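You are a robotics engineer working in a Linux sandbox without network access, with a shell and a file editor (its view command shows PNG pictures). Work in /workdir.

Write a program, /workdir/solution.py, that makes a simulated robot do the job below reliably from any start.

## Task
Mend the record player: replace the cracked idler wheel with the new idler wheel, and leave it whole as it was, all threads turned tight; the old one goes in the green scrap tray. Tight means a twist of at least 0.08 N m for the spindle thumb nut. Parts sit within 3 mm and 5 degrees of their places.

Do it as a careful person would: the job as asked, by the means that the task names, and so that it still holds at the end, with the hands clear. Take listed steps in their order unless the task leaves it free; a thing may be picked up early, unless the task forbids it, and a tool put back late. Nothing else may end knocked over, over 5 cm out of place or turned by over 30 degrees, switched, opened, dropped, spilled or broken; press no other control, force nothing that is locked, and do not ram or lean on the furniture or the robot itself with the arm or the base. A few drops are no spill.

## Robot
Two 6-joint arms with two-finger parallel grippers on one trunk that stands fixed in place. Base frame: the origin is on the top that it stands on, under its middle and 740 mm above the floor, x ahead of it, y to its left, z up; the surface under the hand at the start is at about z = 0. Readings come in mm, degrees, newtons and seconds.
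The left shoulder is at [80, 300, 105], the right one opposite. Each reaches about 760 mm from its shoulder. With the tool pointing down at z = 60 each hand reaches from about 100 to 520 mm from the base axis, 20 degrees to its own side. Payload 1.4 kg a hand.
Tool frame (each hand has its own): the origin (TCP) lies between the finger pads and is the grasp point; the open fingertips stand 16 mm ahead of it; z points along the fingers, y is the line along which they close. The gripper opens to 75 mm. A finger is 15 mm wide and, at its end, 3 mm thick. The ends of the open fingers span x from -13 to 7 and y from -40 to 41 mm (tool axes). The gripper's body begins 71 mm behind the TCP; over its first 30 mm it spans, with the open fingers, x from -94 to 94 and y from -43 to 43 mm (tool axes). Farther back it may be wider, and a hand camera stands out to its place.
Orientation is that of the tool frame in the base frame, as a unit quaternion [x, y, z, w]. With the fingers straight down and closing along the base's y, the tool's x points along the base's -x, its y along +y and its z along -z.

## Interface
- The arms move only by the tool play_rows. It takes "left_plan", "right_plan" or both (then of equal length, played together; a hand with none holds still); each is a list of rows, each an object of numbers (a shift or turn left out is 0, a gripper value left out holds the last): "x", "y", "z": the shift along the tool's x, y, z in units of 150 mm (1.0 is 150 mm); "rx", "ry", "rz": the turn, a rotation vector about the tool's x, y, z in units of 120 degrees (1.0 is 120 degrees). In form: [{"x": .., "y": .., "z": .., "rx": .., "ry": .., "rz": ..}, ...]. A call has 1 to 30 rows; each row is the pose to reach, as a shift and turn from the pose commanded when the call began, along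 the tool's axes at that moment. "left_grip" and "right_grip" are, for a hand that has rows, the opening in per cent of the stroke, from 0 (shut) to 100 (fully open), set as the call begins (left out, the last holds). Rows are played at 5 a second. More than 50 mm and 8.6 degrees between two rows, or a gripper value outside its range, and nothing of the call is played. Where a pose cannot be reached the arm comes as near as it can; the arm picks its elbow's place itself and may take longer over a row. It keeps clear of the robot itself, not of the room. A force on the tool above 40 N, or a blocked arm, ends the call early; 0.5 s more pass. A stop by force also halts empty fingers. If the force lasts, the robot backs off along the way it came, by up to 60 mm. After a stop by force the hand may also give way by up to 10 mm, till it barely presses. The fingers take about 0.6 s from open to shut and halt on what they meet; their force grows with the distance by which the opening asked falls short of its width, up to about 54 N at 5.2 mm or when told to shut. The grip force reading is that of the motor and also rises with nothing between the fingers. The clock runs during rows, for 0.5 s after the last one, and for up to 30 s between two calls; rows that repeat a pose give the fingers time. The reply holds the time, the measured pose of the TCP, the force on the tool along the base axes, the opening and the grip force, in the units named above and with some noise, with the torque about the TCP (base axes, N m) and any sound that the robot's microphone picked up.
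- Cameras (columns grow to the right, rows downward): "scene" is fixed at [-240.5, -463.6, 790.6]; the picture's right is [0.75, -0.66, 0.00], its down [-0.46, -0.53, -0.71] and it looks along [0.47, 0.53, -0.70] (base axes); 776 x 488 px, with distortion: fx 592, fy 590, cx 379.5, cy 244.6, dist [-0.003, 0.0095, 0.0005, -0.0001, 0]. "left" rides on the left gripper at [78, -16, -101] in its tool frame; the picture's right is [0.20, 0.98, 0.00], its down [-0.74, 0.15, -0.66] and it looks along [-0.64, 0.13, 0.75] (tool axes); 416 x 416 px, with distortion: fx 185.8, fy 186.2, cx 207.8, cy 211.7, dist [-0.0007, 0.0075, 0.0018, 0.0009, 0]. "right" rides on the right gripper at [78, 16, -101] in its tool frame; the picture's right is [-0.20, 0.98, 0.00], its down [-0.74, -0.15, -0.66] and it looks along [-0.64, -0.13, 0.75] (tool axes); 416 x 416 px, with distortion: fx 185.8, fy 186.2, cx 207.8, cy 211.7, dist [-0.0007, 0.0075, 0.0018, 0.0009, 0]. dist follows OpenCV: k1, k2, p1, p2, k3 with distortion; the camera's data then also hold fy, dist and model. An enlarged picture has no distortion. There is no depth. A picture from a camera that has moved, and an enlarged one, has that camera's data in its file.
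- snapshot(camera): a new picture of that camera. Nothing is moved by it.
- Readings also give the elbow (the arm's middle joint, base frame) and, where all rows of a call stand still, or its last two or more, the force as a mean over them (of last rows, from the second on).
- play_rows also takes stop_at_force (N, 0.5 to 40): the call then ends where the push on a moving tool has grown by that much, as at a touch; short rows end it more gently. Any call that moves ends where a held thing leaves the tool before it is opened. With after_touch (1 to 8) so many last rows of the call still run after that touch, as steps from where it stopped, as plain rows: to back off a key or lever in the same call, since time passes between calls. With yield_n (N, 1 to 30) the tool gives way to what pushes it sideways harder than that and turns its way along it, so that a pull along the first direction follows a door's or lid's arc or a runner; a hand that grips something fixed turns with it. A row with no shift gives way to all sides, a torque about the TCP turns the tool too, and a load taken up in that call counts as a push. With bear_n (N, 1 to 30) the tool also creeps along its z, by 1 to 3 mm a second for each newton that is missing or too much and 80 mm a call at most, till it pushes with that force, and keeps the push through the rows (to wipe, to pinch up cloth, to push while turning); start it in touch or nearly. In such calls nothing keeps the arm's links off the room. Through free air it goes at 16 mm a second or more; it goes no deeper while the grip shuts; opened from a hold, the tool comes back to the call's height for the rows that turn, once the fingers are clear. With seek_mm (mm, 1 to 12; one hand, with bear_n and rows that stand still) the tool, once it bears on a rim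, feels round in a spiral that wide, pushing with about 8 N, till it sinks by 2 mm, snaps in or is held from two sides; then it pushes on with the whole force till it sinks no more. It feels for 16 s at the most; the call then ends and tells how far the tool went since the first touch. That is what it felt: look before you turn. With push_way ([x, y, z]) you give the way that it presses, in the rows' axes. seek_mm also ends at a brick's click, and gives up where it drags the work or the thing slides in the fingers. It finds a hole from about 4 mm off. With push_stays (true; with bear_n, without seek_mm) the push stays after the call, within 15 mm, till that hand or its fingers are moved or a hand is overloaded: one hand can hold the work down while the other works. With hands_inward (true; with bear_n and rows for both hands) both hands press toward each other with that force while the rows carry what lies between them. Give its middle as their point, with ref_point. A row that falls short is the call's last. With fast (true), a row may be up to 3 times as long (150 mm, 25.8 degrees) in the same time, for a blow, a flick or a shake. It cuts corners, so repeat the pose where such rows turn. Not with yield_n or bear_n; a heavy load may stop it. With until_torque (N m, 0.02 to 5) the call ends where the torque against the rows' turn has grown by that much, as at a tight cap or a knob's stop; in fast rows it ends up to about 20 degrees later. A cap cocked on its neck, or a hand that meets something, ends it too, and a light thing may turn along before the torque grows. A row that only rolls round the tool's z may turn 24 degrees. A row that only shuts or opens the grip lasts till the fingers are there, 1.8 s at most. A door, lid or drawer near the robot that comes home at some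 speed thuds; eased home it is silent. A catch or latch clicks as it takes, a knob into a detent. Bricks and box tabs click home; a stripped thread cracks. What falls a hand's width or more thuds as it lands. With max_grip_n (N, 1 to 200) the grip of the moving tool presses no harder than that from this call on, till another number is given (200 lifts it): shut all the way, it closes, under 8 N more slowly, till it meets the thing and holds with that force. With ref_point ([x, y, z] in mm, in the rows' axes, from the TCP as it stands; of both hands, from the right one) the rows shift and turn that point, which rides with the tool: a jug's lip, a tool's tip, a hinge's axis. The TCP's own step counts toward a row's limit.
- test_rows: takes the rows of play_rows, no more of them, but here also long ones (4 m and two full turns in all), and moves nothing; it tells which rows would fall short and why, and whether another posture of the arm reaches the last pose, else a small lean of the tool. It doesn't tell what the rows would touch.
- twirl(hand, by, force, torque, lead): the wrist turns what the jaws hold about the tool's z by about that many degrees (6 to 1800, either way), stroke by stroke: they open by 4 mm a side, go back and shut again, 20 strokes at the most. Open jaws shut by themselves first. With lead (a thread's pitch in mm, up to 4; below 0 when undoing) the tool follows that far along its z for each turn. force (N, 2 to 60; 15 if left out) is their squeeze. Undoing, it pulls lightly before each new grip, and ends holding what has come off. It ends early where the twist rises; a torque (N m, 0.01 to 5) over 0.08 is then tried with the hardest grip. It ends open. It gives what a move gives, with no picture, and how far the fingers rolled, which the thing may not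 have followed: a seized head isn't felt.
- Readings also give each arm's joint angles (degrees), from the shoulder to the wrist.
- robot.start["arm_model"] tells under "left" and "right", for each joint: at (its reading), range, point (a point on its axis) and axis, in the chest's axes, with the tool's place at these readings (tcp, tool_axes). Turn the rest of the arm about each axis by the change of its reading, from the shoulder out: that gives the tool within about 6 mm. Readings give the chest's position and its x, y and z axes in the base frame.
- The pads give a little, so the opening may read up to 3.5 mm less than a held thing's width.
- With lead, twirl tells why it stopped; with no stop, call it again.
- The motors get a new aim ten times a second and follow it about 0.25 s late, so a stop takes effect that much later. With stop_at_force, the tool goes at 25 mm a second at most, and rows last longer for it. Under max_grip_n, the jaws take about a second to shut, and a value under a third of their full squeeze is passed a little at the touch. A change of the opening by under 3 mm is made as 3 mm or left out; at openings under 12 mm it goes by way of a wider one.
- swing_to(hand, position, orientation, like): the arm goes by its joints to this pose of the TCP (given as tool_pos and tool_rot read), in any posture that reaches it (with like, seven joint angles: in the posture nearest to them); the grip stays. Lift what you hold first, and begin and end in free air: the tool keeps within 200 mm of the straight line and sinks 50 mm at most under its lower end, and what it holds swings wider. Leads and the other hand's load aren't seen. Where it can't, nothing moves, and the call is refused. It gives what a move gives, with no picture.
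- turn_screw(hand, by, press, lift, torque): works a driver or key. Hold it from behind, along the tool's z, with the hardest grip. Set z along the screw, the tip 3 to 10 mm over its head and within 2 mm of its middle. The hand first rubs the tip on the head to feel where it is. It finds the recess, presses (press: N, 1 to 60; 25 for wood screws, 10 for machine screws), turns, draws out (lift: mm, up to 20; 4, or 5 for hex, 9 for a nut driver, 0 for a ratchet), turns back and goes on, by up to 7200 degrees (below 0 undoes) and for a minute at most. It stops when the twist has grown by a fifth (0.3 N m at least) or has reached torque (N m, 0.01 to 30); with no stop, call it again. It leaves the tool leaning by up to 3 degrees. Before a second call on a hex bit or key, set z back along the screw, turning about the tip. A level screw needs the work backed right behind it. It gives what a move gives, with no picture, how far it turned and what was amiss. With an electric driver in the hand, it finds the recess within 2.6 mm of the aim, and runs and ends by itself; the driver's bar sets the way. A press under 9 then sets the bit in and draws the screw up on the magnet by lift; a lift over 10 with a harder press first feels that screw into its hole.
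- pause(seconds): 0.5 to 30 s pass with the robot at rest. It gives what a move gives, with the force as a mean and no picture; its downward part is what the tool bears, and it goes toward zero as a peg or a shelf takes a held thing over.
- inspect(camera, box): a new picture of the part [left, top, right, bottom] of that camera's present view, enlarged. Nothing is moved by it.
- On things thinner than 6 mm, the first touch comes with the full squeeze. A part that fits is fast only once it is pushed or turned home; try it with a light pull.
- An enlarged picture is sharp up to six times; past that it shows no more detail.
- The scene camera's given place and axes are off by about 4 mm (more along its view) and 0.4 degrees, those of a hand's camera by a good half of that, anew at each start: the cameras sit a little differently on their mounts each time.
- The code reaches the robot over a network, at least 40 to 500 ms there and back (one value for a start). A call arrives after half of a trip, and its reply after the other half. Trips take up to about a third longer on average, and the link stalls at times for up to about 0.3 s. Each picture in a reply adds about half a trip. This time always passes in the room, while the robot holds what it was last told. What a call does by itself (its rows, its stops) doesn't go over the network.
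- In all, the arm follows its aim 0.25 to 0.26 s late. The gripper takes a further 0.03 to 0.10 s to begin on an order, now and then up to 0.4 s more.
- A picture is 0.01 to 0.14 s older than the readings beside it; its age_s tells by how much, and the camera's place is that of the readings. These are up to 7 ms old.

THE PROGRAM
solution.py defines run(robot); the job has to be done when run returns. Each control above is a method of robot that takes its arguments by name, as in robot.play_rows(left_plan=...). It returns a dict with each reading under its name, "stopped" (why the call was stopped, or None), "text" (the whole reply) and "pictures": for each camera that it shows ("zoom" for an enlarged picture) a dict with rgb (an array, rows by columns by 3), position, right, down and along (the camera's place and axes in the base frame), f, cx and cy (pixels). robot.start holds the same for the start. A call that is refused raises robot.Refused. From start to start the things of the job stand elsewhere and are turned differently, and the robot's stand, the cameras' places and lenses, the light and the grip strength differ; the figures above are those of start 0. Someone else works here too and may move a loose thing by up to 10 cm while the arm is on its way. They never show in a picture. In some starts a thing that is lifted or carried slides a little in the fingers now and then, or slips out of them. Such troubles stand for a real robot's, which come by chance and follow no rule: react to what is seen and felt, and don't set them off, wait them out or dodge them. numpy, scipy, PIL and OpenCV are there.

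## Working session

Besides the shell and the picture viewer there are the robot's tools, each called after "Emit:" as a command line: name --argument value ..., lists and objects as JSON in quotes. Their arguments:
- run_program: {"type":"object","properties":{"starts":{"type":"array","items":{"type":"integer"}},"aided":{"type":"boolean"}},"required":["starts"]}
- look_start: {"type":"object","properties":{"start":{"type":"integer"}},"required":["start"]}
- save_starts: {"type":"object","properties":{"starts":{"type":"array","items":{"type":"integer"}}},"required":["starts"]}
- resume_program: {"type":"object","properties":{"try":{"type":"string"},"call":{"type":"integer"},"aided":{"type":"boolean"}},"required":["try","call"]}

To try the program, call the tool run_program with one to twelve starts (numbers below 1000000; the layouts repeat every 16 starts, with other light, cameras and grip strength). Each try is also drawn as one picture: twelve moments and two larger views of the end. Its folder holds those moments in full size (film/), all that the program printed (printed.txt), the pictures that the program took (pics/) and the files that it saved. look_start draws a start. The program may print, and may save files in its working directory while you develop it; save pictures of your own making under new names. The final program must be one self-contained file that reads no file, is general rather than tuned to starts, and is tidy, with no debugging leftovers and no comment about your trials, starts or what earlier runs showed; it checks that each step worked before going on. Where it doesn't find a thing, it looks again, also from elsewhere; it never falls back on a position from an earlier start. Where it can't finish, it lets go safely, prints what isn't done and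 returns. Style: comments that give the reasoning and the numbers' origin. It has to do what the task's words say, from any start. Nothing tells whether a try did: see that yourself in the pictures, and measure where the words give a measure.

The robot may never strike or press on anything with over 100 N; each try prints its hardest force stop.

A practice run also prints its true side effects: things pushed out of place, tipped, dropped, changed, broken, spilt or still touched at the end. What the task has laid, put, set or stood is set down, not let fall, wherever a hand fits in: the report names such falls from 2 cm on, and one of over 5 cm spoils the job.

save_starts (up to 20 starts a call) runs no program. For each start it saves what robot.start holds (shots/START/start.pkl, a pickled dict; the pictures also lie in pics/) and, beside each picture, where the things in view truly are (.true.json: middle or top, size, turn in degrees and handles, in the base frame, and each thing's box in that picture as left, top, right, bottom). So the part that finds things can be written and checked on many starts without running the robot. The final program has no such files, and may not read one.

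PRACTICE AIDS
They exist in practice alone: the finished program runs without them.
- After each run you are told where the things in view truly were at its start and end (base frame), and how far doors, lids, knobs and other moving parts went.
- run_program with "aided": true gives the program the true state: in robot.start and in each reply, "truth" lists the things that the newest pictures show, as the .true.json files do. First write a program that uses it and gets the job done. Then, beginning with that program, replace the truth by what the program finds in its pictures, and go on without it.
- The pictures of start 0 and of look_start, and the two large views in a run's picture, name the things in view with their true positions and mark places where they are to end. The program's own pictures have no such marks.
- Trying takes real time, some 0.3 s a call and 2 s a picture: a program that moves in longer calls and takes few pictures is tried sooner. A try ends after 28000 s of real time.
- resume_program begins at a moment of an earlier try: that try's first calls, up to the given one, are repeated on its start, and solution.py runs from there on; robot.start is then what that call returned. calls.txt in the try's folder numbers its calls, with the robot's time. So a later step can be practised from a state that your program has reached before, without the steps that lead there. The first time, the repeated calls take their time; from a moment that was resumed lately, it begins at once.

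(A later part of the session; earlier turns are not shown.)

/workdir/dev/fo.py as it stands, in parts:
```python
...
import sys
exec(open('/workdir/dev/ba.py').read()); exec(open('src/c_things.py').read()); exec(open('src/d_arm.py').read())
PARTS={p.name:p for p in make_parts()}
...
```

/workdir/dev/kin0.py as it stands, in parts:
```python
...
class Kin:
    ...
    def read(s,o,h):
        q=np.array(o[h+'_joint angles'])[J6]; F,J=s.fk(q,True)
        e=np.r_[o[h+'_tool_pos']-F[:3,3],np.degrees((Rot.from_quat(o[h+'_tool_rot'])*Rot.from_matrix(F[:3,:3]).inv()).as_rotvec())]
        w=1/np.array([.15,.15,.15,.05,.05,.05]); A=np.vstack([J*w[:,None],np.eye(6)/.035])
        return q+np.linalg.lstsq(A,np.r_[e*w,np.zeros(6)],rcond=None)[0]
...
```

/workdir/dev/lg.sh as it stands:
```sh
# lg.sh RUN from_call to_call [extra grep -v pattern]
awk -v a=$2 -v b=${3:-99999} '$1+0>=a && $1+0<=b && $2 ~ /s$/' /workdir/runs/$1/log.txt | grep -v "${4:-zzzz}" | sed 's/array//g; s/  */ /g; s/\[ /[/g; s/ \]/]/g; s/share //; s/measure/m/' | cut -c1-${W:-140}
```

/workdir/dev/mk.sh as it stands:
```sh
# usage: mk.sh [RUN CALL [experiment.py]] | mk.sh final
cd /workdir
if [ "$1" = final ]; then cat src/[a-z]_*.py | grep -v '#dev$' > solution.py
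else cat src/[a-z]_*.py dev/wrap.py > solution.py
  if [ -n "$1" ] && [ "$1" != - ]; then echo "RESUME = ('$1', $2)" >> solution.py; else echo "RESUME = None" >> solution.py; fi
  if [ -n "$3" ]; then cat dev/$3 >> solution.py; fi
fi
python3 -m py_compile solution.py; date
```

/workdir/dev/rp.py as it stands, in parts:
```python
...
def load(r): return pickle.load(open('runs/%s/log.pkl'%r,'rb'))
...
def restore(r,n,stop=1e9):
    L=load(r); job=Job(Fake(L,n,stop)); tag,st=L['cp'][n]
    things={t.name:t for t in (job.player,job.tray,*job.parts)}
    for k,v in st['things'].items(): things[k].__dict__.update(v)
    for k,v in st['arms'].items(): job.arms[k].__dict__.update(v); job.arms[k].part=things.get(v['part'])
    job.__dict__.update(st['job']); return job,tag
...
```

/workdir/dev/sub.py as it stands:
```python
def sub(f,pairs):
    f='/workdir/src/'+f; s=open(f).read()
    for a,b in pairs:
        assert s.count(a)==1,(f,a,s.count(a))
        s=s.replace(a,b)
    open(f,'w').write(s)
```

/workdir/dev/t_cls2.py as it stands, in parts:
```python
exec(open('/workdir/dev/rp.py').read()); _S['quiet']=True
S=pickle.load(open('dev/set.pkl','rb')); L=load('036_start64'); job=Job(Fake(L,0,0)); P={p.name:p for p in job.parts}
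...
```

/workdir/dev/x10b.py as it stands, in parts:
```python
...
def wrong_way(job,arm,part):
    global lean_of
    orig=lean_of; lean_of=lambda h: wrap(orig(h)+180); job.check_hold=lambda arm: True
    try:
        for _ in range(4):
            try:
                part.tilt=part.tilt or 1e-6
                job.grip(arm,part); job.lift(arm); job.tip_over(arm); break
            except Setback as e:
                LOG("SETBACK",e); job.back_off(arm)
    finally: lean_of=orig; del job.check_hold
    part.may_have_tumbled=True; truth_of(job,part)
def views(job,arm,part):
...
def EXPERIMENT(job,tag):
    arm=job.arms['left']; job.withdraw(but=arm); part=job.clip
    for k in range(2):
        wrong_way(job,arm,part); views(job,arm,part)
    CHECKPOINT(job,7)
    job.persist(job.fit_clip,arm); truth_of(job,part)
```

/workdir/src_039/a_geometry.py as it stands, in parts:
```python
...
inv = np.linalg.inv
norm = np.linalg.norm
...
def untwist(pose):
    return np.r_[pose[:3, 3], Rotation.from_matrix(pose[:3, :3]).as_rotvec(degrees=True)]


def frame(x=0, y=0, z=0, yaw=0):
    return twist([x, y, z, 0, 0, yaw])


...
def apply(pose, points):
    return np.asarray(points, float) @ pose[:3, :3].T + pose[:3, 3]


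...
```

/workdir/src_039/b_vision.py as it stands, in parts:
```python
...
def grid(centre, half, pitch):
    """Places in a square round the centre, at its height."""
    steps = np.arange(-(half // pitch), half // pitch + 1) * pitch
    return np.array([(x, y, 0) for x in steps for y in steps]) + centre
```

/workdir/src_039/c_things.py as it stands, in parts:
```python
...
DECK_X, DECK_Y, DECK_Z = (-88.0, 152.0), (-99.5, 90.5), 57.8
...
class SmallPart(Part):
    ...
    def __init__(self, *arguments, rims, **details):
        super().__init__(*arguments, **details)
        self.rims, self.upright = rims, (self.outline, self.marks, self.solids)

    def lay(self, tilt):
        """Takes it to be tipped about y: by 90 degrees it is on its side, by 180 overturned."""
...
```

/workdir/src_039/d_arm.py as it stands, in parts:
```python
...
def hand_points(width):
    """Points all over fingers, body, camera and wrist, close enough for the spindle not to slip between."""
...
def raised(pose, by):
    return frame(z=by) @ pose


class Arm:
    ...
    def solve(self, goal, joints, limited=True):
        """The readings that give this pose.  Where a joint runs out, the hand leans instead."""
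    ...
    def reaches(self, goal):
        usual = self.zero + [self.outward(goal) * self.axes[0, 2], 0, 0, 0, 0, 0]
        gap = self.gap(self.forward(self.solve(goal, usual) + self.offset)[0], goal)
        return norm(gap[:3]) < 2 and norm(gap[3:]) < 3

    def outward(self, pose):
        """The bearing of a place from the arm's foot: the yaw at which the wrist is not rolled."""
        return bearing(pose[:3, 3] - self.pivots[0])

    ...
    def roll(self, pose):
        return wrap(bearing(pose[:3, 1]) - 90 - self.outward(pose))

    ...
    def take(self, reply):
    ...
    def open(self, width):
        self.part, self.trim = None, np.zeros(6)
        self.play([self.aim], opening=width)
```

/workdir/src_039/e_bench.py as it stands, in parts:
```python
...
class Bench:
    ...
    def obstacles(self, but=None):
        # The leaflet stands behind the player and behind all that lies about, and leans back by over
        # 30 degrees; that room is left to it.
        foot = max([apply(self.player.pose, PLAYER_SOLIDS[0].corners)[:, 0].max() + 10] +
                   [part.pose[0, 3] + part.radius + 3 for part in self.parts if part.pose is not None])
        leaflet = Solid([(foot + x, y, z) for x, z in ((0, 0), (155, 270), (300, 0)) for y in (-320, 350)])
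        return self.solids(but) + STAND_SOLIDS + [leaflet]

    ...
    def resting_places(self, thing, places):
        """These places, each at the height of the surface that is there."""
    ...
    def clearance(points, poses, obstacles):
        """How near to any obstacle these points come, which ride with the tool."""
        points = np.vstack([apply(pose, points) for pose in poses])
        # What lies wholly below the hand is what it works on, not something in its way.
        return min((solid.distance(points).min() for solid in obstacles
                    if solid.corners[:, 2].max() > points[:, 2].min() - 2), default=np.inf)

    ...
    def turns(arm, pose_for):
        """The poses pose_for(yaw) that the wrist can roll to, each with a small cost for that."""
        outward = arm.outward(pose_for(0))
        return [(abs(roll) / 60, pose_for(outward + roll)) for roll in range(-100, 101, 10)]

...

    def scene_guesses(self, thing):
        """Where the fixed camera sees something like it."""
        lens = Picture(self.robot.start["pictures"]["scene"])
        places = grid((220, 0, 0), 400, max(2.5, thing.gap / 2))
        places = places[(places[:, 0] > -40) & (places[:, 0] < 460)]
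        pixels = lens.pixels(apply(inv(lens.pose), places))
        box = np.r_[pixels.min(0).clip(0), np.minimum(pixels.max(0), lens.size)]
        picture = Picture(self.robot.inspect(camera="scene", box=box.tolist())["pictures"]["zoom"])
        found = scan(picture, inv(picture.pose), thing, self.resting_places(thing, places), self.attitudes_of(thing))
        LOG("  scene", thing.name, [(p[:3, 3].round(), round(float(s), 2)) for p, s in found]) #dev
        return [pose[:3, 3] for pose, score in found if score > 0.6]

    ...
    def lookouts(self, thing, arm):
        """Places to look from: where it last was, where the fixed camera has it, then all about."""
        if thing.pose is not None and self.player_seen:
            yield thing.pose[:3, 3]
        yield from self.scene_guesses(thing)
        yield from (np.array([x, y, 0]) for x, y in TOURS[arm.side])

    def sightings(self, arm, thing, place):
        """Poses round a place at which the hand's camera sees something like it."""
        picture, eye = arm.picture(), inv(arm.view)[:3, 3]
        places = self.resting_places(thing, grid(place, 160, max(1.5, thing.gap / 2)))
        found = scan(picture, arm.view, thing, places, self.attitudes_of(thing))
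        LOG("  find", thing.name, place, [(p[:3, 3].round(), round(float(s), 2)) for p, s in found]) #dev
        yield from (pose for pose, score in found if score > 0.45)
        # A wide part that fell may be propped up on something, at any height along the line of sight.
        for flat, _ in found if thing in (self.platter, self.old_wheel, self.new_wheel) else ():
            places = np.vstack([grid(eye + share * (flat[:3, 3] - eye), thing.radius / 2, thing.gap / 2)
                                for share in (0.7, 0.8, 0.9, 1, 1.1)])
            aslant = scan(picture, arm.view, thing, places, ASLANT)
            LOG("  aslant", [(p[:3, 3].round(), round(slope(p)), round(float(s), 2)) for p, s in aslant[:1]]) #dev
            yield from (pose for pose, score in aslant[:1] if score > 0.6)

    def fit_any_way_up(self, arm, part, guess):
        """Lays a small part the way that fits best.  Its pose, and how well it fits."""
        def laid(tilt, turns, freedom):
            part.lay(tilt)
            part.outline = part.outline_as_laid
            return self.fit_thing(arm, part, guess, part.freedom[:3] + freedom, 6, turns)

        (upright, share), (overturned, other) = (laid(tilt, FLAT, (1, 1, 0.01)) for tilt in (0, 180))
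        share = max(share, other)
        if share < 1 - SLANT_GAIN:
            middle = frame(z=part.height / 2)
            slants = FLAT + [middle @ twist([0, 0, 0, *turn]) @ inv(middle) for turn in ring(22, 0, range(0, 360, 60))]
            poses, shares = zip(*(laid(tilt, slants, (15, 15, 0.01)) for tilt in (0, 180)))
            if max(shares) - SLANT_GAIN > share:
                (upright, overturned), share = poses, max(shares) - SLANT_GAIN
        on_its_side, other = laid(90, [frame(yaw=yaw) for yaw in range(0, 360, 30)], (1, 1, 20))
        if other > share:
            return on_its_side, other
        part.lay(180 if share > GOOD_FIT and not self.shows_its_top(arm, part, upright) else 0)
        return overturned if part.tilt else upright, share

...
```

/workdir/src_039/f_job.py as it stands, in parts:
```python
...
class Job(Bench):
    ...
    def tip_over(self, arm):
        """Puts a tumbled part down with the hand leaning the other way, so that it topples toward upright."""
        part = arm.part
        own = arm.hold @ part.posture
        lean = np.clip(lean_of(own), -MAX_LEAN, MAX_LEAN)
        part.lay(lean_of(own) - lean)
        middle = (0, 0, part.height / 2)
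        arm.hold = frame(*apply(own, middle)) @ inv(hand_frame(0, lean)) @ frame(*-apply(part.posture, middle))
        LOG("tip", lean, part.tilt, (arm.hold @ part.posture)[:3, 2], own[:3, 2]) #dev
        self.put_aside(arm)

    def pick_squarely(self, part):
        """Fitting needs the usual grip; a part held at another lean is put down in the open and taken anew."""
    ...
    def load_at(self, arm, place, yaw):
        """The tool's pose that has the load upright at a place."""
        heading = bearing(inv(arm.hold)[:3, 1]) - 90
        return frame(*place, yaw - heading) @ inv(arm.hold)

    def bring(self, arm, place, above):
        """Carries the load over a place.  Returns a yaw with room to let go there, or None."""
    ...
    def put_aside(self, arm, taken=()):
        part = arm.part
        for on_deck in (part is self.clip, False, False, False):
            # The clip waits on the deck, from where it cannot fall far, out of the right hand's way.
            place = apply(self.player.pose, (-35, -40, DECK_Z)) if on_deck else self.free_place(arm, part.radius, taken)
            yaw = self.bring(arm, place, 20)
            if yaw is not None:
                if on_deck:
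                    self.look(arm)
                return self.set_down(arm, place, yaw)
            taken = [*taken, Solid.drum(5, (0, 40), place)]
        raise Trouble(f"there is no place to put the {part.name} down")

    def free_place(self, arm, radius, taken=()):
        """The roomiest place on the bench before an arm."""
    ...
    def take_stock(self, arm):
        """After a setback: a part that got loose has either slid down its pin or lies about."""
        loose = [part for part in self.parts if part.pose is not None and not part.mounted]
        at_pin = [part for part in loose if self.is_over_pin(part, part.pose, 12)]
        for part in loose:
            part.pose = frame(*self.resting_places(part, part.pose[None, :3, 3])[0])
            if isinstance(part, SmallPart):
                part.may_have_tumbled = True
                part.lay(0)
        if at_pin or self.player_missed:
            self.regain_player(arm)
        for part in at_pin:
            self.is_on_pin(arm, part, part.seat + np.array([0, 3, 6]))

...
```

```bash
cd /workdir && W=170 sh dev/lg.sh 041_start119 424 500 'player left|m idler'; python3 - <<'E'
import pickle
d=pickle.load(open('/workdir/runs/041_start119/log.pkl','rb'))
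for i in range(470,490):
    n,k,o=d['calls'][i]
    if n=='test_rows': print(i,n,len(k.get('left_plan',[])),o['text'][:220].replace('\n',' '))
    if n=='play_rows': print(i,o['left_joint angles'],o['left_tool_pos'])
E
echo; W=150 sh dev/lg.sh 040_start117 335 425 'player left|m thumb|reach|press'; echo; W=150 sh dev/lg.sh 040_start117 541 690 'player left|m thumb|reach|press|hold|lifted|find '; W=150 sh dev/lg.sh 040_start117 1595 1690 'player left|find '
```

```text
424 460s m idler clip 0.22 [0.13 0.13 0.1 -0. 0. -0.]
425 460s m idler clip 0.21 [-0. 1. -2.15 -0. -0. 0.]
426 460s m idler clip 0.10 [-0.01 -0.01 1.65 0. -0. 0.]
427 460s turn 0 slope 0 room 12.0 10
429 466s find idler clip [213.34 43.17 69.] [(([215., 77., 58.]), 1.0), (([237., 81., 58.]), 0.87), (([207., 55., 58.]), 0.48)]
430 466s m idler clip 0.70 [-1.91 -0.12 3.38 -0.3 -0.11 0.]
431 466s m idler clip 180 0.79 [-2.5 0.21 5.49 -0.09 -0.11 -0.]
432 466s m idler clip 0.71 [1.54 -0.93 2.25 -3.6 -17.38 -2.28]
433 466s m idler clip 180 0.92 [-3.75 1.16 7.75 3.21 2.99 0.59]
434 466s m idler clip 90 0.41 [-0.3 -0.12 0.55 -0. 0. 86.53]
435 466s top? 0.25 0.004
435 466s found idler clip [212.23 77.38 57.8] slope 180.0
436 466s turn -22 slope 38 room -28.9 10
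438 473s player left 0.77 0.82 [1.36 0.24 -1.34 0.25 -0.04 0.67]
439 473s m idler clip 180 0.80 [1.28 -0.56 0.03 -0. -0. -0.]
441 475s player left 0.77 0.84 [0.49 1.25 -0.33 -0.05 0.03 -0.19]
442 475s m idler clip 180 0.84 [0.25 -0.47 0.03 -0. -0. 0.]
444 477s player left 0.71 0.84 [0.5 -0.33 0.22 -0.05 0.05 -0.01]
445 477s m idler clip 180 0.76 [0.01 -0.68 0.02 -0. -0. 0.]
445 477s reach [3.02 -1.81 0.55 -0.64 -0.62 0.05]
447 479s player left 0.72 0.85 [-0.5 -1.39 0.51 0.15 -0.02 0.17]
448 479s m idler clip 180 0.67 [-0.13 -1.01 -0.01 -0. -0. 0.]
448 479s reach [2.66 -0.13 -0.67 0.14 -0.65 0.61]
450 481s player left 0.73 0.85 [-0.18 0.33 -0.4 0.06 -0.04 -0.07]
451 481s m idler clip 180 0.71 [-0.24 0.68 -0.01 -0. -0. 0.]
451 481s reach [1.91 0.95 -1.69 0.28 -0.57 0.37]
453 483s player left 0.74 0.85 [0.05 -0.03 0.02 0.04 -0.08 -0.03]
454 483s m idler clip 180 0.71 [0.01 0.05 -0. -0. -0. 0.]
454 483s reach [1.46 1.02 -2.33 0.37 -0.23 0.26]
455 485s shut idler clip 12.7
456 485s player left 0.77 0.86 [0.16 0.66 -0.1 -0.13 0.01 -0.08]
457 485s m idler clip 180 0.81 [1.69 -0.33 0.02 -0. -0. 0.]
457 485s hold [-1.86 6.04 21.17]
458 487s lifted 17.2 of 15.0
458 487s tip -38.0 -103.82581781945828 [0.62 0. 0.79] [0.62 -0. 0.79]
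459 487s turn -64 slope 38 room 0.7 10
461 492s player left 0.99 0.99 [-0.78 -1.88 3.49 -0.64 -0.33 -0.81]
462 492s m idler clip -103.82581781945828 0.77 [-0.19 0.03 0. -0.28 0.15 -0.01]
462 492s hold [14.22 -0.18 17.89] slope 2.0
464 495s press 6.5 behind 6.2 load z 57.5 None [-2.2, -1.6, 7.4]
468 498s turn 0 slope 0 room 12.0 10
470 502s find idler clip [195.01 105.81 57.8] [(([190., 106., 58.]), 0.99), (([237., 86., 58.]), 0.99), (([340., 239., 0.]), 0.93)]
471 502s m idler clip 0.37 [1.49 -2.13 -2.02 0. -0.15 0.]
472 502s m idler clip 180 0.35 [1.37 -1.23 -1.21 -0.07 -0.01 0.]
473 502s m idler clip 0.47 [2.28 -2.25 0.18 -21.47 -18.03 3.53]
474 502s m idler clip 180 0.45 [0.23 -2.38 -3.05 -3.87 15.1 2.11]
475 502s m idler clip 90 0.93 [0.46 -1.44 -1.99 0.01 -0.01 55.99]
475 502s found idler clip [190.47 104.38 57.8] slope 90.0
476 502s turn -73 slope 38 room -2.6 10
478 509s player left 0.86 0.96 [-1.41 -0.25 -4.15 0.23 0.12 0.95]
479 509s m idler clip 90 0.79 [-0.23 1.26 0.05 0. -0. -0.]
481 511s player left 0.82 0.96 [1.7 0.51 -0.91 -0.1 -0. -0.23]
482 511s m idler clip 90 0.78 [0.46 -0.41 0.04 -0. 0. -0.]
484 513s player left 0.79 0.92 [0.46 0.41 -0.02 0.17 -0.15 0.11]
485 513s m idler clip 90 0.68 [0.84 -0.01 0.03 -0. 0. -0.]
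485 513s reach [0.04 1.02 0.2 -0.25 -0.21 0.38]
486 514s shut idler clip 12.0
487 514s player left 0.74 0.93 [-0.14 -0.25 0.07 -0.04 0.03 -0.12]
488 514s m idler clip 90 0.86 [-0.21 -0.26 0.03 0. -0. -0.]
488 514s hold [6.41 -0.23 19.14]
489 516s lifted 17.0 of 15.0
489 516s tip -38.0 -14.070050719793912 [0.79 0. -0.61] [0.79 -0.07 -0.61]
489 516s SETBACK TROUBLE there is no place to put the idler clip down
490 516s !! snapshot ['taken']
490 516s truth [([193.0, 106.0, 81.0], 90)]
476 test_rows 14 every row is in reach
477 [37.1, -10.7, 0.0, 119.2, 71.7, 52.2, -96.0] [199.7, 109.7, 111.6]
480 [37.6, -10.0, 0.0, 123.6, 66.0, 51.9, -95.1] [199.2, 106.9, 90.0]
483 [38.2, -9.3, 0.0, 125.7, 62.7, 51.9, -94.4] [199.1, 103.9, 78.9]
486 [38.2, -9.3, 0.0, 125.9, 62.5, 51.8, -94.0] [198.5, 104.0, 77.9]
489 [38.1, -10.1, 0.0, 122.6, 66.3, 51.8, -94.1] [199.7, 103.7, 94.7]

338 389s turn 0 slope 0 room 12.0 10
340 392s find thumb nut [326.5 199.11 0.] [(([324., 210., 0.]), 1.0), (([331., 216., 0.]), 0.67), (([484., 61., 0.]), 0.65)]
341 392s m thumb nut 0.86 [-2.4 0.05 3.8 0.15 -0.06 0.]
342 392s m thumb nut 180 0.74 [-1.68 0.02 1.51 0.12 -0.01 -0.]
343 392s m thumb nut 90 0.42 [-3.02 0.07 0.16 0. -0.01 6.37]
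344 392s top? 0.76 0.115
344 392s found thumb nut [322.17 209.9 0.] slope 180.0
345 392s turn -72 slope 38 room -20.6 10
347 399s m thumb nut 180 0.75 [2.4 1.59 0.64 0.38 0.52 -0.]
349 401s m thumb nut 180 0.69 [-0.49 -0.69 0.07 0.24 0.05 -0.]
351 402s m thumb nut 180 0.77 [-0.26 1.27 0.27 -0.16 -0.09 0.]
351 402s reach [-0.41 1.57 -0.05 0.12 -0.11 0.32]
353 404s m thumb nut 180 0.75 [0.07 1.25 0.1 -0.03 0.18 -0.]
353 404s reach [-0.76 1.2 0.63 0.04 0.36 -0.29]
354 406s shut thumb nut 23.0
355 406s m thumb nut 180 0.88 [0.23 -0.24 -0.35 -0.2 0.15 -0.]
355 406s hold [-0.05 7.13 18.44]
356 408s lifted 14.9 of 15.0
356 408s tip -38.0 -104.28449610785125 [0.61 0. 0.79] [0.61 -0. 0.79]
357 408s turn 78 slope 38 room 10.7 10
359 415s m thumb nut -104.28449610785125 0.76 [-0.04 -0.13 -0.19 -0.36 0.06 0.]
359 415s hold [10.76 0.07 23.83] slope 0.5
361 418s press 6.5 behind 7.7 load z 1.5 None [-0.3, 2.1, 6.2]
365 421s turn 0 slope 0 room 12.0 10
367 426s find thumb nut [287.66 267.35 0.] [(([294., 270., 0.]), 0.95), (([366., 165., 0.]), 0.74), (([300., 401., 0.]), 0.67)]
368 426s m thumb nut 0.30 [-2.27 -1.57 1.12 -0. 0.07 0.]
369 426s m thumb nut 180 0.19 [-5.22 0.82 -0.53 0. 0.05 0.]
370 426s m thumb nut 0.44 [1.84 -1.1 -0.22 5.94 -18.18 -0.77]
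371 426s m thumb nut 180 0.38 [-2.37 -1.09 1.84 -28.73 -5.68 1.11]
372 426s m thumb nut 90 0.52 [-1.31 -1.17 -1.11 0.26 0.29 -109.14]
373 426s m thumb nut 0.00 [-0. -0. 0. -0. 0. 0.]
374 426s m thumb nut 180 0.00 [-0. -0. 0. -0. 0. 0.]
375 426s m thumb nut 0.00 [-0. -0. 0. -0. 0. 0.]
376 426s m thumb nut 180 0.00 [-0. -0. 0. -0. 0. 0.]
377 426s m thumb nut 90 0.00 [-0. -0. 0. -0. 0. 0.]
378 426s m thumb nut 0.11 [-0.53 2.98 0.15 -0.03 -0.02 0.]
379 426s m thumb nut 180 0.11 [-0.1 3.77 0.53 -0.03 -0.02 0.]
380 426s m thumb nut 0.17 [-2.53 0.39 0.88 -9.68 18.56 -0.17]
381 426s m thumb nut 180 0.17 [1.4 0.8 -0.11 -13.58 -19.64 -0.38]
382 426s m thumb nut 90 0.22 [-0.13 4.84 0.19 0.08 -0.01 -176.14]
383 426s scene thumb nut [(([252., -171., 12.]), 0.97), (([250., -386., 0.]), 0.92), (([300., 270., 0.]), 0.79)]
384 426s turn 0 slope 15 room 12.0 10
386 436s find thumb nut [251.5 -171. 12.] [(([242., -177., 12.]), 0.98), (([158., -66., 0.]), 0.49), (([162., -45., 58.]), 0.46)]
387 436s m thumb nut 0.26 [1.54 -1.86 -0.42 0.12 0.01 -0.]
388 436s m thumb nut 180 0.23 [1.57 -1.29 -0.42 0.13 0.03 -0.]
389 436s m thumb nut 0.43 [-0.1 -0.01 -1.93 16.28 8.2 -1.94]
390 436s m thumb nut 180 0.41 [-0.73 0.62 -1.49 15.06 10.15 -1.55]
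391 436s m thumb nut 90 0.34 [-0.8 5.13 -0.77 -0.04 0.01 156.25]
392 436s m thumb nut 0.38 [3.19 -0.32 0. 0.01 0.06 -0.]
393 436s m thumb nut 180 0.00 [0. 0. 0. 0. 0. -0.]
394 436s m thumb nut 0.75 [3.17 7.57 1.45 22.75 -1.62 -0.31]
395 436s m thumb nut 180 0.79 [5.82 3.28 0.87 -20.74 -21.96 -1.43]
396 436s m thumb nut 90 0.21 [3.73 2.04 -0.18 0. 0.01 99.14]
397 436s top? 0.00 0.053
398 436s m thumb nut 0.19 [-1.52 1.29 -0.06 0. -0. -0.]
399 436s m thumb nut 180 0.17 [-1.07 1.13 -0.34 -0.04 -0.05 -0.]
400 436s m thumb nut 0.26 [0.19 6.04 -0.36 49.68 -10.46 -1.99]
401 436s m thumb nut 180 0.34 [2.29 5.98 -0.15 50.71 -4.36 -0.82]
402 436s m thumb nut 90 0.50 [2.29 5.45 0.03 -0. -0.01 -94.74]
403 436s turn 0 slope 15 room 12.0 10
405 444s find thumb nut [250. -385.5 0.] [(([235., -404., 0.]), 0.87), (([183., -438., 0.]), 0.77), (([202., -436., 0.]), 0.76)]
406 444s m thumb nut 0.19 [-1.95 -6.15 -0.24 0.07 0.07 0.]
407 444s m thumb nut 180 0.11 [-1.64 2.45 -0.44 -0.02 -0.01 -0.]
408 444s m thumb nut 0.43 [-3.68 -0.42 -0.25 20.72 44.75 0.92]
409 444s m thumb nut 180 0.46 [-3.93 -9.09 -2.97 21.89 43.23 0.52]
410 444s m thumb nut 90 0.28 [-6.23 4.87 0.17 -0.03 0.01 143.21]
411 444s m thumb nut 0.14 [-2.76 0.33 -0.31 -0. 0.02 -0.]
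412 444s m thumb nut 180 0.19 [-0.07 -0.13 -0.23 0.05 -0.02 -0.]
413 444s m thumb nut 0.77 [-1.5 8.73 3.36 31.04 -4.74 -0.93]
414 444s m thumb nut 180 0.73 [-3.26 7.47 2.66 30.26 -5.72 -1.11]
415 444s m thumb nut 90 0.21 [-1.41 5.99 0.18 0.02 0.08 -30.36]
416 444s top? 0.44 0.018
417 444s m thumb nut 0.15 [-1.14 0.02 0.2 -0.06 -0.01 -0.]
418 444s m thumb nut 180 0.15 [-0.65 -0.03 0.15 -0.1 -0.02 -0.]
419 444s m thumb nut 0.65 [-1.75 10.46 4.87 29.39 7.35 1.44]
420 444s m thumb nut 180 0.71 [-2.66 10.51 4.84 30.49 7.06 1.37]
421 444s m thumb nut 90 0.23 [-8.36 3.46 0.49 -0.07 -0.01 174.31]
421 444s found thumb nut [179.54 -430.23 2.66] slope 210.8
421 444s SETBACK the thumb nut is out of reach

544 554s turn 0 slope 0 room 12.0 10
546 556s find thumb nut [289.47 159.88 88.] [(([325., 194., 0.]), 1.0), (([330., 179., 0.]), 0.45), (([263., 178., 58.]), 0.4)]
547 556s m thumb nut 0.77 [-2.75 0.75 3.43 0.14 0.04 0.]
548 556s m thumb nut 180 0.75 [-1.65 0.83 1.03 0.18 0.02 -0.]
549 556s m thumb nut 0.84 [-1.36 1.19 2.23 2.23 -4.49 0.79]
550 556s m thumb nut 180 0.80 [4.79 2.83 -4.66 10.33 -17.72 -3.41]
551 556s m thumb nut 90 0.36 [-2.7 0.86 -0.47 0.17 0. 179.31]
552 556s top? 0.80 0.054
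552 556s found thumb nut [323.83 194.46 0.] slope 180.0
553 556s turn -72 slope 38 room -30.6 10
555 565s m thumb nut 180 0.79 [2.64 2.53 0.85 0.56 -0.01 -0.]
557 566s m thumb nut 180 0.86 [-0.03 0.24 -0.25 0.32 0.15 -0.]
559 568s m thumb nut 180 0.80 [-0.77 -1.09 -0.03 -0.07 0.18 0.]
559 568s reach [0.63 -0.4 0.76 -0.09 -0.01 0.23]
560 570s shut thumb nut 23.5
561 570s m thumb nut 180 0.82 [0.1 -0.28 -0.07 -0.12 0.05 -0.]
561 570s hold [0.38 8.06 20.]
562 572s lifted 14.8 of 15.0
562 572s tip -38.0 -104.19365862666339 [0.61 0. 0.79] [0.61 -0. 0.79]
563 572s turn 77 slope 38 room 10.7 10
565 579s m thumb nut -104.19365862666339 0.72 [0.41 0.34 -0.73 -0.79 0.28 0.01]
565 579s hold [11.26 0.39 25.74] slope 1.1
567 582s press 6.5 behind 9.7 load z 3.5 None [-0.6, 2.2, 7.8]
571 586s turn 0 slope 0 room 12.0 10
573 590s find thumb nut [288.68 266.62 0.] [(([290., 271., 0.]), 0.89), (([370., 165., 0.]), 0.74), (([299., 402., 0.]), 0.66)]
574 590s m thumb nut 0.26 [-0.03 -1.5 0.19 -0. -0.01 -0.]
575 590s m thumb nut 180 0.27 [-0.5 -2.31 0.94 -0.02 -0.06 -0.]
576 590s m thumb nut 0.39 [2.86 -1.75 0. -1.45 -14.42 -0.02]
577 590s m thumb nut 180 0.41 [2.87 0.44 -1.47 15.74 -12.27 -2.38]
578 590s m thumb nut 90 0.97 [-0.28 -1.48 0.32 -0.09 0.16 74.36]
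578 590s found thumb nut [289.9 269.64 0.] slope 90.0
579 590s turn 78 slope 38 room -2.7 10
581 597s m thumb nut 90 0.91 [-1.02 -0.93 0.53 -0.29 0.08 -0.]
583 598s m thumb nut 90 0.93 [0.28 -0. 0.42 -0.22 0.06 -0.]
585 600s m thumb nut 90 0.93 [1.34 0.99 -0.21 0.04 -0.01 0.]
585 600s reach [3.68 0.3 0.32 -0.07 -0.69 0.09]
587 602s m thumb nut 90 0.93 [-0.03 0.33 -0.27 0.03 -0.01 0.]
587 602s reach [0.97 0.01 -0.06 -0.02 0.34 -0.02]
588 603s shut thumb nut 22.4
589 603s m thumb nut 90 0.81 [-0.54 0.19 0.1 0.03 -0.01 -0.]
589 603s hold [6.79 0.4 19.24]
590 605s lifted 14.0 of 15.0
590 605s tip 38.0 13.93145462903567 [-0.79 0. -0.62] [-0.79 0.03 -0.62]
591 605s turn -0 slope 38 room 12.0 10
593 610s m thumb nut 13.93145462903567 0.84 [-0.15 0.45 0.04 -0.39 -0.05 0.]
593 610s hold [-4.68 0.04 16.52] slope 0.5
595 613s press 6.5 behind 9.2 load z 2.9 None [-5.4, -0.5, 12.6]
599 616s turn 0 slope 0 room 12.0 10
601 620s find thumb nut [297.32 268.19 0.] [(([295., 270., 0.]), 1.0), (([303., 271., 0.]), 0.75), (([372., 162., 0.]), 0.69)]
602 620s m thumb nut 0.85 [-1.81 -0.5 3.73 0.13 0.02 0.]
603 620s m thumb nut 180 0.74 [-1.12 -0.47 1.59 -0.05 0.02 0.]
604 620s m thumb nut 90 0.37 [-1.2 -0.48 -1.42 -0.03 -0.1 -30.24]
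605 620s top? 0.75 0.084
605 620s found thumb nut [293.56 269.48 0.] slope 180.0
606 620s turn -0 slope 38 room -19.4 10
608 627s m thumb nut 180 0.86 [1.14 -0.46 3.14 -0.11 0.69 0.]
610 628s m thumb nut 180 0.86 [-0.68 -0.29 0.13 0.02 0.31 0.]
612 630s m thumb nut 180 0.82 [-0.67 -0.81 0.02 0.21 0.1 -0.]
612 630s reach [1.33 -0.89 1.46 0.13 -0.6 0.09]
614 632s m thumb nut 180 0.79 [0.33 0.71 0.13 0.19 -0.03 -0.]
614 632s reach [0.79 0.64 1.12 0.04 -0.33 0.23]
615 634s shut thumb nut 22.1
616 634s m thumb nut 180 0.90 [0.26 -0.71 -0.06 -0.06 0.04 -0.]
616 634s hold [-7.98 1.13 19.36]
617 635s lifted 15.9 of 15.0
617 635s tip -38.0 -104.11804343955336 [0.61 0. 0.79] [0.61 -0. 0.79]
618 635s turn 78 slope 38 room 10.7 10
620 640s m thumb nut -104.11804343955336 0.74 [-0.03 -0.02 -0.13 -0.17 0.02 0.]
620 640s hold [11.44 0.05 24.83] slope 0.6
622 642s press 6.5 behind 7.7 load z 1.5 None [-0.4, 1.6, 5.7]
626 646s turn 0 slope 0 room 12.0 10
628 650s find thumb nut [287.02 266.56 0.] [(([286., 273., 0.]), 0.94), (([367., 165., 0.]), 0.74), (([299., 402., 0.]), 0.7)]
629 650s m thumb nut 0.27 [6.32 -1.15 -0.57 -0.01 -0.02 -0.]
630 650s m thumb nut 180 0.30 [2.96 -3.15 0.41 -0.04 -0.1 0.]
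631 650s m thumb nut 0.38 [6.65 -0.62 0.28 18.28 -18.5 -3.56]
632 650s m thumb nut 180 0.40 [7.16 -1.13 -2.02 11.62 -21.78 -0.17]
633 650s m thumb nut 90 0.81 [2.63 -2.92 0.72 0.16 -0.15 74.34]
633 650s found thumb nut [288.16 269.64 0.] slope 90.0
634 650s turn 78 slope 38 room -2.7 10
636 658s m thumb nut 90 0.91 [-0.09 -0.6 -0.41 0.03 -0.01 -0.]
638 659s m thumb nut 90 0.93 [0.29 0.07 0.14 0.02 -0. -0.]
640 661s m thumb nut 90 0.94 [0.06 -0.07 0.62 -0.07 0.02 -0.]
640 661s reach [1.19 0.14 0.55 -0.24 -0.11 0.1]
641 662s shut thumb nut 22.4
642 662s m thumb nut 90 0.72 [1.63 -0.74 -0.11 -0.02 0.01 -0.]
642 662s hold [6.76 2.62 18.69]
643 664s lifted 13.5 of 15.0
643 664s tip 38.0 14.042065722344503 [-0.79 0. -0.62] [-0.79 0.03 -0.61]
644 664s turn -0 slope 38 room 12.0 10
646 669s m thumb nut 14.042065722344503 0.80 [-0.24 0.89 0.08 -0.31 0.02 0.]
646 669s hold [-4.02 1.91 16.28] slope 0.5
648 672s press 6.5 behind 9.4 load z 3.0 None [-0.1, 1.5, 2.5]
652 676s turn 0 slope 0 room 12.0 10
654 679s find thumb nut [297.72 268.79 0.] [(([296., 272., 0.]), 1.0), (([376., 161., 0.]), 0.74), (([307., 404., 0.]), 0.67)]
655 679s m thumb nut 0.84 [-1.24 -0.39 4.19 0.22 -0.04 0.]
656 679s m thumb nut 180 0.77 [-0.67 -0.35 2.31 -0.03 0.07 0.]
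657 679s m thumb nut 90 0.39 [-1.09 0.37 -0.33 -0.1 0.17 62.62]
658 679s top? 0.70 0.096
658 679s found thumb nut [294.98 271.44 0.] slope 180.0
659 679s turn -0 slope 38 room -19.4 10
661 686s m thumb nut 180 0.86 [1.05 -0.04 3.11 -0.13 0.64 0.]
663 688s m thumb nut 180 0.84 [-0.77 0.47 0.22 0.09 0.24 0.]
665 689s m thumb nut 180 0.76 [-0.39 -0.3 -0.04 0.24 0.1 -0.]
665 689s reach [1.56 -0.24 1.39 0.23 -0.78 -0.07]
667 691s m thumb nut 180 0.83 [-0.24 -0.27 -0.21 0.13 0.07 0.]
667 691s reach [0.75 0.03 1.56 -0.04 -0.47 0.39]
669 693s m thumb nut 180 0.80 [0.18 -0.35 0.22 0.03 0.01 -0.]
669 693s reach [0.6 -0.34 1.09 0.05 -0.06 0.02]
670 695s shut thumb nut 22.1
671 695s m thumb nut 180 0.90 [0.09 0.28 0.15 0.12 -0.02 0.]
671 695s hold [-7.93 1.02 19.34]
672 697s lifted 15.4 of 15.0
672 697s tip -38.0 -104.02730344151979 [0.62 0. 0.79] [0.62 -0. 0.79]
673 697s turn 78 slope 38 room 10.7 10
675 701s m thumb nut -104.02730344151979 0.71 [0.02 -0.03 -0.14 -0.05 0.03 0.]
675 701s hold [11.49 0.07 24.72] slope 0.6
677 704s press 6.5 behind 7.5 load z 1.3 None [0.1, 0.8, 4.5]
680 707s SETBACK the thumb nut does not come upright
685 712s turn 0 slope 0 room 12.0 10
687 716s find thumb nut [288.56 267.4 0.] [(([293., 272., 0.]), 0.91), (([379., 159., 0.]), 0.75), (([304., 405., 0.]), 0.67)]
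688 716s m thumb nut 0.28 [-0.95 1.81 1.19 0.02 0.15 -0.]
689 716s m thumb nut 180 0.24 [-0.47 2.27 -0.51 -0.01 0.03 0.]
690 716s m thumb nut 0.31 [-1.09 1.84 -0.17 -0.59 1.7 -0.]
1595 1491s turn 0 slope 0 room 12.0 10
1597 1492s find thumb nut [288.19 159.88 88.] [(([297., 204., 0.]), 1.0), (([408., 98., 0.]), 0.41), (([388., 170., 0.]), 0.4)]
1598 1492s m thumb nut 0.78 [-2.83 -1.74 2.01 0.01 0.15 0.]
1599 1492s m thumb nut 180 0.76 [-0.53 -1.17 -4.77 0.24 0.07 0.]
1600 1492s m thumb nut 0.87 [1.03 -0.35 -1.11 6.39 -14. -0.02]
1601 1492s m thumb nut 180 0.78 [2.77 -1.29 -5.99 -0.44 -14.1 1.28]
1602 1492s m thumb nut 90 0.32 [-4.11 -2.02 0.2 0.02 -0.01 117.14]
1603 1492s top? 0.92 0.015
1603 1492s found thumb nut [294.63 202.6 0.] slope 0.0
1604 1492s turn 100 slope 5 room 3.0 10
1606 1501s m thumb nut 0.85 [0.61 -1.04 0.39 -0.02 0.02 0.]
1608 1502s m thumb nut 0.00 [0. -0. 0. 0. 0. -0.]
1608 1502s SETBACK the thumb nut is not where it was
1613 1507s turn 0 slope 0 room 12.0 10
1615 1512s find thumb nut [295.25 201.56 0.] [(([296., 202., 0.]), 1.0), (([304., 202., 0.]), 0.94), (([235., 184., 0.]), 0.54)]
1616 1512s m thumb nut 0.74 [-1.31 0.04 1.72 0.05 0.11 0.]
1617 1512s m thumb nut 180 0.72 [0.51 -0.18 -3.69 0.26 -0.15 -0.]
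1618 1512s m thumb nut 0.84 [-1.82 0.27 2.75 1.47 0.95 -0.36]
1619 1512s m thumb nut 180 0.85 [-2.29 0.93 1.73 5.34 5.76 -1.43]
1620 1512s m thumb nut 90 0.35 [-2.35 0.15 -0.68 -0.02 -0.02 -119.17]
1621 1512s top? 0.83 0.017
1622 1512s m thumb nut 0.26 [-7.38 -0.15 0.96 -0.05 -0.02 -0.]
1623 1512s m thumb nut 180 0.72 [-7.71 -0.07 -4.47 0.19 -0.2 -0.]
1624 1512s m thumb nut 0.79 [-5.65 0.35 -2.08 2.46 -14.5 -0.01]
1625 1512s m thumb nut 180 0.79 [-4.92 1.07 -4.88 7.05 -13.41 -0.11]
1626 1512s m thumb nut 90 0.25 [-7.7 -0.39 -0.56 -0.14 0.04 149.57]
1627 1512s top? 0.27 0.017
1628 1512s m thumb nut 0.25 [1.81 -5.7 0.05 -0. 0.01 0.]
1629 1512s m thumb nut 180 0.23 [3.19 -5.38 0.02 -0.02 -0. 0.]
1630 1512s m thumb nut 0.52 [3.69 -8.34 1.45 -8.51 -18.94 0.41]
1631 1512s m thumb nut 180 0.52 [5.27 -8.82 2.17 -7.46 -17.69 0.47]
1632 1512s m thumb nut 90 0.15 [-0.29 -3.85 0.04 0. 0. 30.19]
1632 1512s found thumb nut [294.44 201.85 0.] slope 0.0
1633 1512s turn 100 slope 5 room -2.8 10
1635 1524s m thumb nut 0.92 [1.02 0.35 0.39 -0.02 0.01 0.]
1637 1526s m thumb nut 0.00 [0. -0. 0. 0. -0. 0.]
1637 1526s SETBACK the thumb nut is not where it was
1642 1530s turn 0 slope 0 room 12.0 10
1644 1535s find thumb nut [295.46 202.2 0.] [(([296., 202., 0.]), 1.0), (([229., 184., 0.]), 0.54), (([366., 169., 0.]), 0.53)]
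1645 1535s m thumb nut 0.78 [-1.98 -0.33 1.84 0.07 0.14 0.]
1646 1535s m thumb nut 180 0.74 [0.23 -0.61 -4.82 0.23 -0.16 -0.]
1647 1535s m thumb nut 0.85 [2.49 -0.19 -2.67 2.89 -15.16 -0.98]
1648 1535s m thumb nut 180 0.79 [-2.93 0.58 1.75 5.4 5.65 -1.44]
1649 1535s m thumb nut 90 0.37 [-3.14 -0.07 -0.19 -0.02 0.04 61.73]
1650 1535s top? 0.88 0.012
1650 1535s found thumb nut [294.4 201.87 0.] slope 0.0
1651 1535s turn 100 slope 5 room -7.8 10
1653 1544s m thumb nut 0.92 [0.82 0.4 0.46 -0.02 0.01 0.]
1655 1545s m thumb nut 0.00 [0. -0. 0. 0. 0. 0.]
1655 1545s SETBACK the thumb nut is not where it was
1660 1550s turn 0 slope 0 room 12.0 10
1662 1554s find thumb nut [295.23 202.27 0.] [(([296., 202., 0.]), 1.0), (([226., 184., 0.]), 0.55), (([262., 181., 0.]), 0.52)]
1663 1554s m thumb nut 0.74 [-1.41 -0.6 1.84 0.09 0.13 0.]
1664 1554s m thumb nut 180 0.72 [0.53 -0.83 -3.88 0.25 -0.16 -0.]
1665 1554s m thumb nut 0.87 [2.92 -0.41 -1.72 2.52 -15.78 1.93]
1666 1554s m thumb nut 180 0.81 [-1.79 0.31 0.94 5.54 4.16 -0.52]
1667 1554s m thumb nut 90 0.32 [-1.42 -1.16 -1.58 -0.04 -0.07 -58.17]
1668 1554s top? 0.86 0.016
1669 1554s m thumb nut 0.14 [6.66 -5.77 0.06 0. 0.01 -0.]
1670 1554s m thumb nut 180 0.11 [2.8 -6.99 0.06 -0. 0.01 0.]
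1671 1554s m thumb nut 0.54 [7.35 -9.12 2.73 -10.35 -18.09 0.02]
1672 1554s m thumb nut 180 0.48 [3.46 -8.83 0.95 -8.01 -19.58 0.55]
1673 1554s m thumb nut 90 0.12 [-0.62 -1.31 0.02 0.01 0.01 -60.68]
1674 1554s m thumb nut 0.33 [-1.32 -6.42 0. 0.01 0.01 -0.]
1675 1554s m thumb nut 180 0.31 [1.83 -7. 0.04 -0.01 0.01 0.]
1676 1554s m thumb nut 0.48 [1.29 -8.39 1.02 -6.28 19.59 -0.85]
1677 1554s m thumb nut 180 0.27 [0.24 -2.29 0.49 -21.91 0.08 -0.01]
1678 1554s m thumb nut 90 0.38 [-7.19 1.21 -0.13 -0.03 -0.04 -95.35]
1678 1554s found thumb nut [294.73 201.67 0.] slope 0.0
1679 1554s turn -72 slope 30 room -9.4 10
1681 1566s m thumb nut 0.88 [1.69 0.25 1.39 -0.09 0.34 0.]
1683 1567s m thumb nut 0.96 [-0.21 0.44 -0.13 0.1 0.21 -0.]
1685 1569s m thumb nut 0.90 [-0.11 0.4 0.08 0.08 -0.03 -0.]
1685 1569s reach [-0.12 -0.1 1.19 -0.18 -0.16 -0.17]
1686 1571s shut thumb nut 23.8
1687 1571s m thumb nut 0.89 [-0.13 0.68 0.51 0.04 -0.07 -0.]
1687 1571s hold [0.52 5.55 18.22]
1688 1572s lifted 15.4 of 15.0
1689 1572s turn -0 slope 30 room 12.0 10
```

```bash
cd /workdir && cat > dev/t_a.py <<'E'
exec(open('/workdir/dev/rp.py').read())
r='041_start119'; L=load(r); n=max(L['cp']); job,tag=restore(r,n); arm=job.arms['left']; part=job.clip
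arm.take(L['calls'][489][2]); f=[f for f in L['fits'] if f['call']==488][-1]
arm.part=part; arm.hold=inv(f['mount'])@f['T']; part.pose=None; part.lay(90)
def put_aside(arm):
    print(untwist(inv(arm.hold)))
    for place in (apply(job.player.pose,(-35,-40,DECK_Z)),job.free_place(arm,7)):
        print(place)
        for c,p in job.turns(arm,lambda yaw:job.load_at(arm,place,yaw))[::3]:
            print(round(arm.roll(p)),round(job.clearance(hand_points(26),[p,raised(p,25)],job.obstacles()),1),arm.reaches(p),p[:3,3],arm.solve(p,arm.zero+[arm.outward(p)*arm.axes[0,2],0,0,0,0,0]))
job.put_aside=put_aside; job.tip_over(arm)
E
python3 dev/t_a.py
```

```text
394 tip -38.0 -14.070050719866174 [ 0.79  0.   -0.61] [ 0.79 -0.07 -0.61]
[  10.22   -0.32   15.72   -0.   -142.     -0.  ]
[196.23 105.21  57.8 ]
-96 -18.7 True [186.97 100.88  73.52] [ 88.2    9.44 121.93  66.87 123.31 -63.81]
-66 -0.4 True [190.38  96.83  73.52] [ 79.34  24.75 102.93  81.49 114.5  -41.72]
-37 -1.5 False [195.36  95.02  73.52] [ 69.23  30.17  92.43  87.   104.53 -25.48]
-8 -2.0 False [200.57  95.95  73.52] [57.65 30.06 89.32 87.   92.98 -9.76]
21 -0.4 False [204.62  99.36  73.52] [45.42 30.13 90.27 87.   80.72  6.47]
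50 -4.2 True [206.42 104.34  73.52] [34.79 30.21 94.77 87.   70.22 21.5 ]
80 -0.4 True [205.5  109.55  73.52] [ 24.88  18.46 111.23  75.16  60.42  40.39]
[225 210   0]
-96 -27.9 True [218.55 202.06  15.72] [ 69.19  10.96 136.93  54.41 120.88 -56.25]
-66 -27.9 True [223.38 199.9   15.72] [ 57.5   23.62 120.51  66.55 112.47 -37.96]
-37 -27.9 True [228.65 200.45  15.72] [ 44.8   31.69 108.44  75.26 102.83 -22.82]
-8 -27.9 True [232.94 203.55  15.72] [ 31.71  35.37 102.59  79.37  92.62  -9.19]
20 -21.9 True [235.1  208.38  15.72] [ 18.55  34.39 104.16  78.26  82.29   4.14]
49 -11.1 True [234.55 213.65  15.72] [  5.58  28.85 112.81  72.09  72.27  18.25]
78 -12.0 True [231.45 217.94  15.72] [ -6.81  18.97 126.93  61.73  63.06  34.48]
```

```bash
cd /workdir && python3 - <<'E'
exec(open('/workdir/dev/sub.py').read())
sub('f_job.py',[("""            yaw = self.bring(arm, place, 20)
            if yaw is not None:
""","""            yaw = self.bring(arm, place + [0, 0, 4 if part.tilt else 0], 20)  # tipped, it lands after the fingertips
            if yaw is not None:
"""),
("""own[:3, 2]) #dev
        self.put_aside(arm)
""","""own[:3, 2]) #dev
        self.put_aside(arm)
        part.top_way = (part.pose @ part.posture)[:3, 2]
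"""),
("""                part.may_have_tumbled = True
""","""                part.may_have_tumbled, part.top_way = True, np.zeros(3)
""")])
sub('c_things.py',[("""        self.rims, self.upright = rims, (self.outline, self.marks, self.solids)
""","""        self.rims, self.upright = rims, (self.outline, self.marks, self.solids)
        self.top_way = np.zeros(3)  # where its top pointed when the hand laid it down, if it did
""")])
sub('e_bench.py',[("""        on_its_side, other = laid(90, [frame(yaw=yaw) for yaw in range(0, 360, 30)], (1, 1, 20))
""","""        # On its side its two ends look much alike, so what is known of that counts first.
        yaws = [frame(yaw=yaw) for yaw in range(0, 360, 30)]
        on_its_side, other = laid(90, [yaw for yaw in yaws if yaw[:3, 0] @ part.top_way >= 0], (1, 1, 20))
"""),
("""    def scene_guesses(self, thing):
""","""    def scene_guesses(self, thing, arm):
"""),
("""        places = places[(places[:, 0] > -40) & (places[:, 0] < 460)]
""","""        places = arm.nearby(places[(places[:, 0] > -40) & (places[:, 0] < 460)])
"""),
("yield from self.scene_guesses(thing)","yield from self.scene_guesses(thing, arm)"),
("self.resting_places(thing, grid(place, 160, max(1.5, thing.gap / 2)))","self.resting_places(thing, arm.nearby(grid(place, 160, max(1.5, thing.gap / 2))))"),
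])
sub('d_arm.py',[("""    def outward(self, pose):
""","""    def nearby(self, places):
        \"\"\"Those of these places that are at most a hand's length beyond its reach.\"\"\"
        return places[norm((places - self.pivots[0])[:, :2], axis=1) < 560]

    def outward(self, pose):
""")])
E
grep -n 'lookouts' src/*.py; grep -n CHECKPOINT runs/041_start119/log.txt
```

```text
src/e_bench.py:205:        for place in self.lookouts(self.platter if self.platter.mounted else self.player, arm):
src/e_bench.py:352:    def lookouts(self, thing, arm):
src/e_bench.py:434:        for place in self.lookouts(thing, arm):
58:335 390s === CHECKPOINT 7
109:394 437s === CHECKPOINT 7
```

```bash
cd /workdir && sed -i 's/    part.may_have_tumbled=True; truth_of/    part.may_have_tumbled=True; part.top_way=np.zeros(3); truth_of/; s/wrong_way(job,arm,part); views(job,arm,part)/wrong_way(job,arm,part)/' dev/x10b.py && sh dev/mk.sh 030_start119 271 x10b.py
```

```text
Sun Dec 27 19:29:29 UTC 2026
```

Emit:
resume_program --try "030_start119" --call 271 --aided true

```text
start 119: the program ran to its end; ended at 533 s after 222 calls; force stops 0; side effects: none; picture: runs/042_start119/film.png
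truly, at the start (base frame, mm): portable record player middle [248.0, 51.0, 56.0], turned -76.0 degrees; new idler wheel middle [70.0, -85.0, 5.0], turned -66.0 degrees; turntable platter middle [245.0, 83.0, 82.0], turned -76.0 degrees; spindle thumb nut middle [245.0, 83.0, 108.0], turned -76.0 degrees; scrap top [263.0, -175.0, 4.0], turned -90.0 degrees; tent card middle [428.0, -400.0, 25.0], turned -90.0 degrees; green scrap tray middle [263.0, -175.0, 11.0], turned -90.0 degrees; finished oil lamp middle [448.0, -520.0, 111.0], turned -120.0 degrees; leaflet middle [522.0, -99.0, 133.0], turned -93.0 degrees; shade ring middle [208.0, -390.0, 5.0], turned -70.0 degrees; china lamp font middle [178.0, -580.0, 48.0], turned -90.0 degrees; lamp burner middle [81.0, -446.0, 20.0], turned 50.0 degrees
truly, at the end (base frame, mm): portable record player middle [248.0, 51.0, 56.0], turned -76.0 degrees; new idler wheel middle [217.0, 38.0, 66.0], turned 32.0 degrees; turntable platter middle [246.0, 323.0, 20.0], turned -20.0 degrees; idler clip middle [217.0, 38.0, 77.0], turned -148.0 degrees; spindle thumb nut middle [340.0, 241.0, 6.0], turned -33.0 degrees; cracked idler wheel middle [257.0, -178.0, 9.0], turned -140.0 degrees; scrap top [263.0, -176.0, 4.0], turned -90.0 degrees; shade ring middle [208.0, -390.0, 5.0], turned -70.0 degrees; green scrap tray middle [263.0, -176.0, 11.0], turned -90.0 degrees; tent card middle [428.0, -400.0, 25.0], turned -90.0 degrees; lamp burner middle [81.0, -446.0, 20.0], turned 50.0 degrees; finished oil lamp middle [448.0, -520.0, 111.0], turned -120.0 degrees; china lamp font middle [178.0, -580.0, 48.0], turned -90.0 degrees; leaflet middle [522.0, -99.0, 133.0], turned -93.0 degrees
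```

```bash
cd /workdir && grep -E 'SETBACK|truth|found|seated|Error' runs/042_start119/log.txt | cut -c1-130; sh dev/mk.sh 030_start118 339 x12.py
```

```text
276 339s   found idler clip [195.83 106.49  57.8 ] slope 0.0
305 366s   truth idler clip [([198.0, 107.0, 65.0], 90, 138.0)]
313 370s   found idler clip [195.78 104.82  57.8 ] slope 90.0
320 379s SETBACK the idler clip is not where it was
332 388s   found idler clip [196.11 105.23  57.8 ] slope 90.0
355 414s   truth idler clip [([199.0, 109.0, 63.0], 180, 11.0)]
364 418s   found idler clip [194.57 108.65  57.8 ] slope 180.0
404 455s   found idler clip [193.3  105.15  57.8 ] slope 90.0
411 463s SETBACK the idler clip is not where it was
423 472s   found idler clip [194.43 105.34  57.8 ] slope 90.0
456 504s   found idler clip [196.82 109.33  57.8 ] slope 0.0
492 532s seated -0.1 snap
493 532s   truth idler clip [([217.0, 38.0, 77.0], 0, -148.0)]
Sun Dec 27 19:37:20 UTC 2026
```

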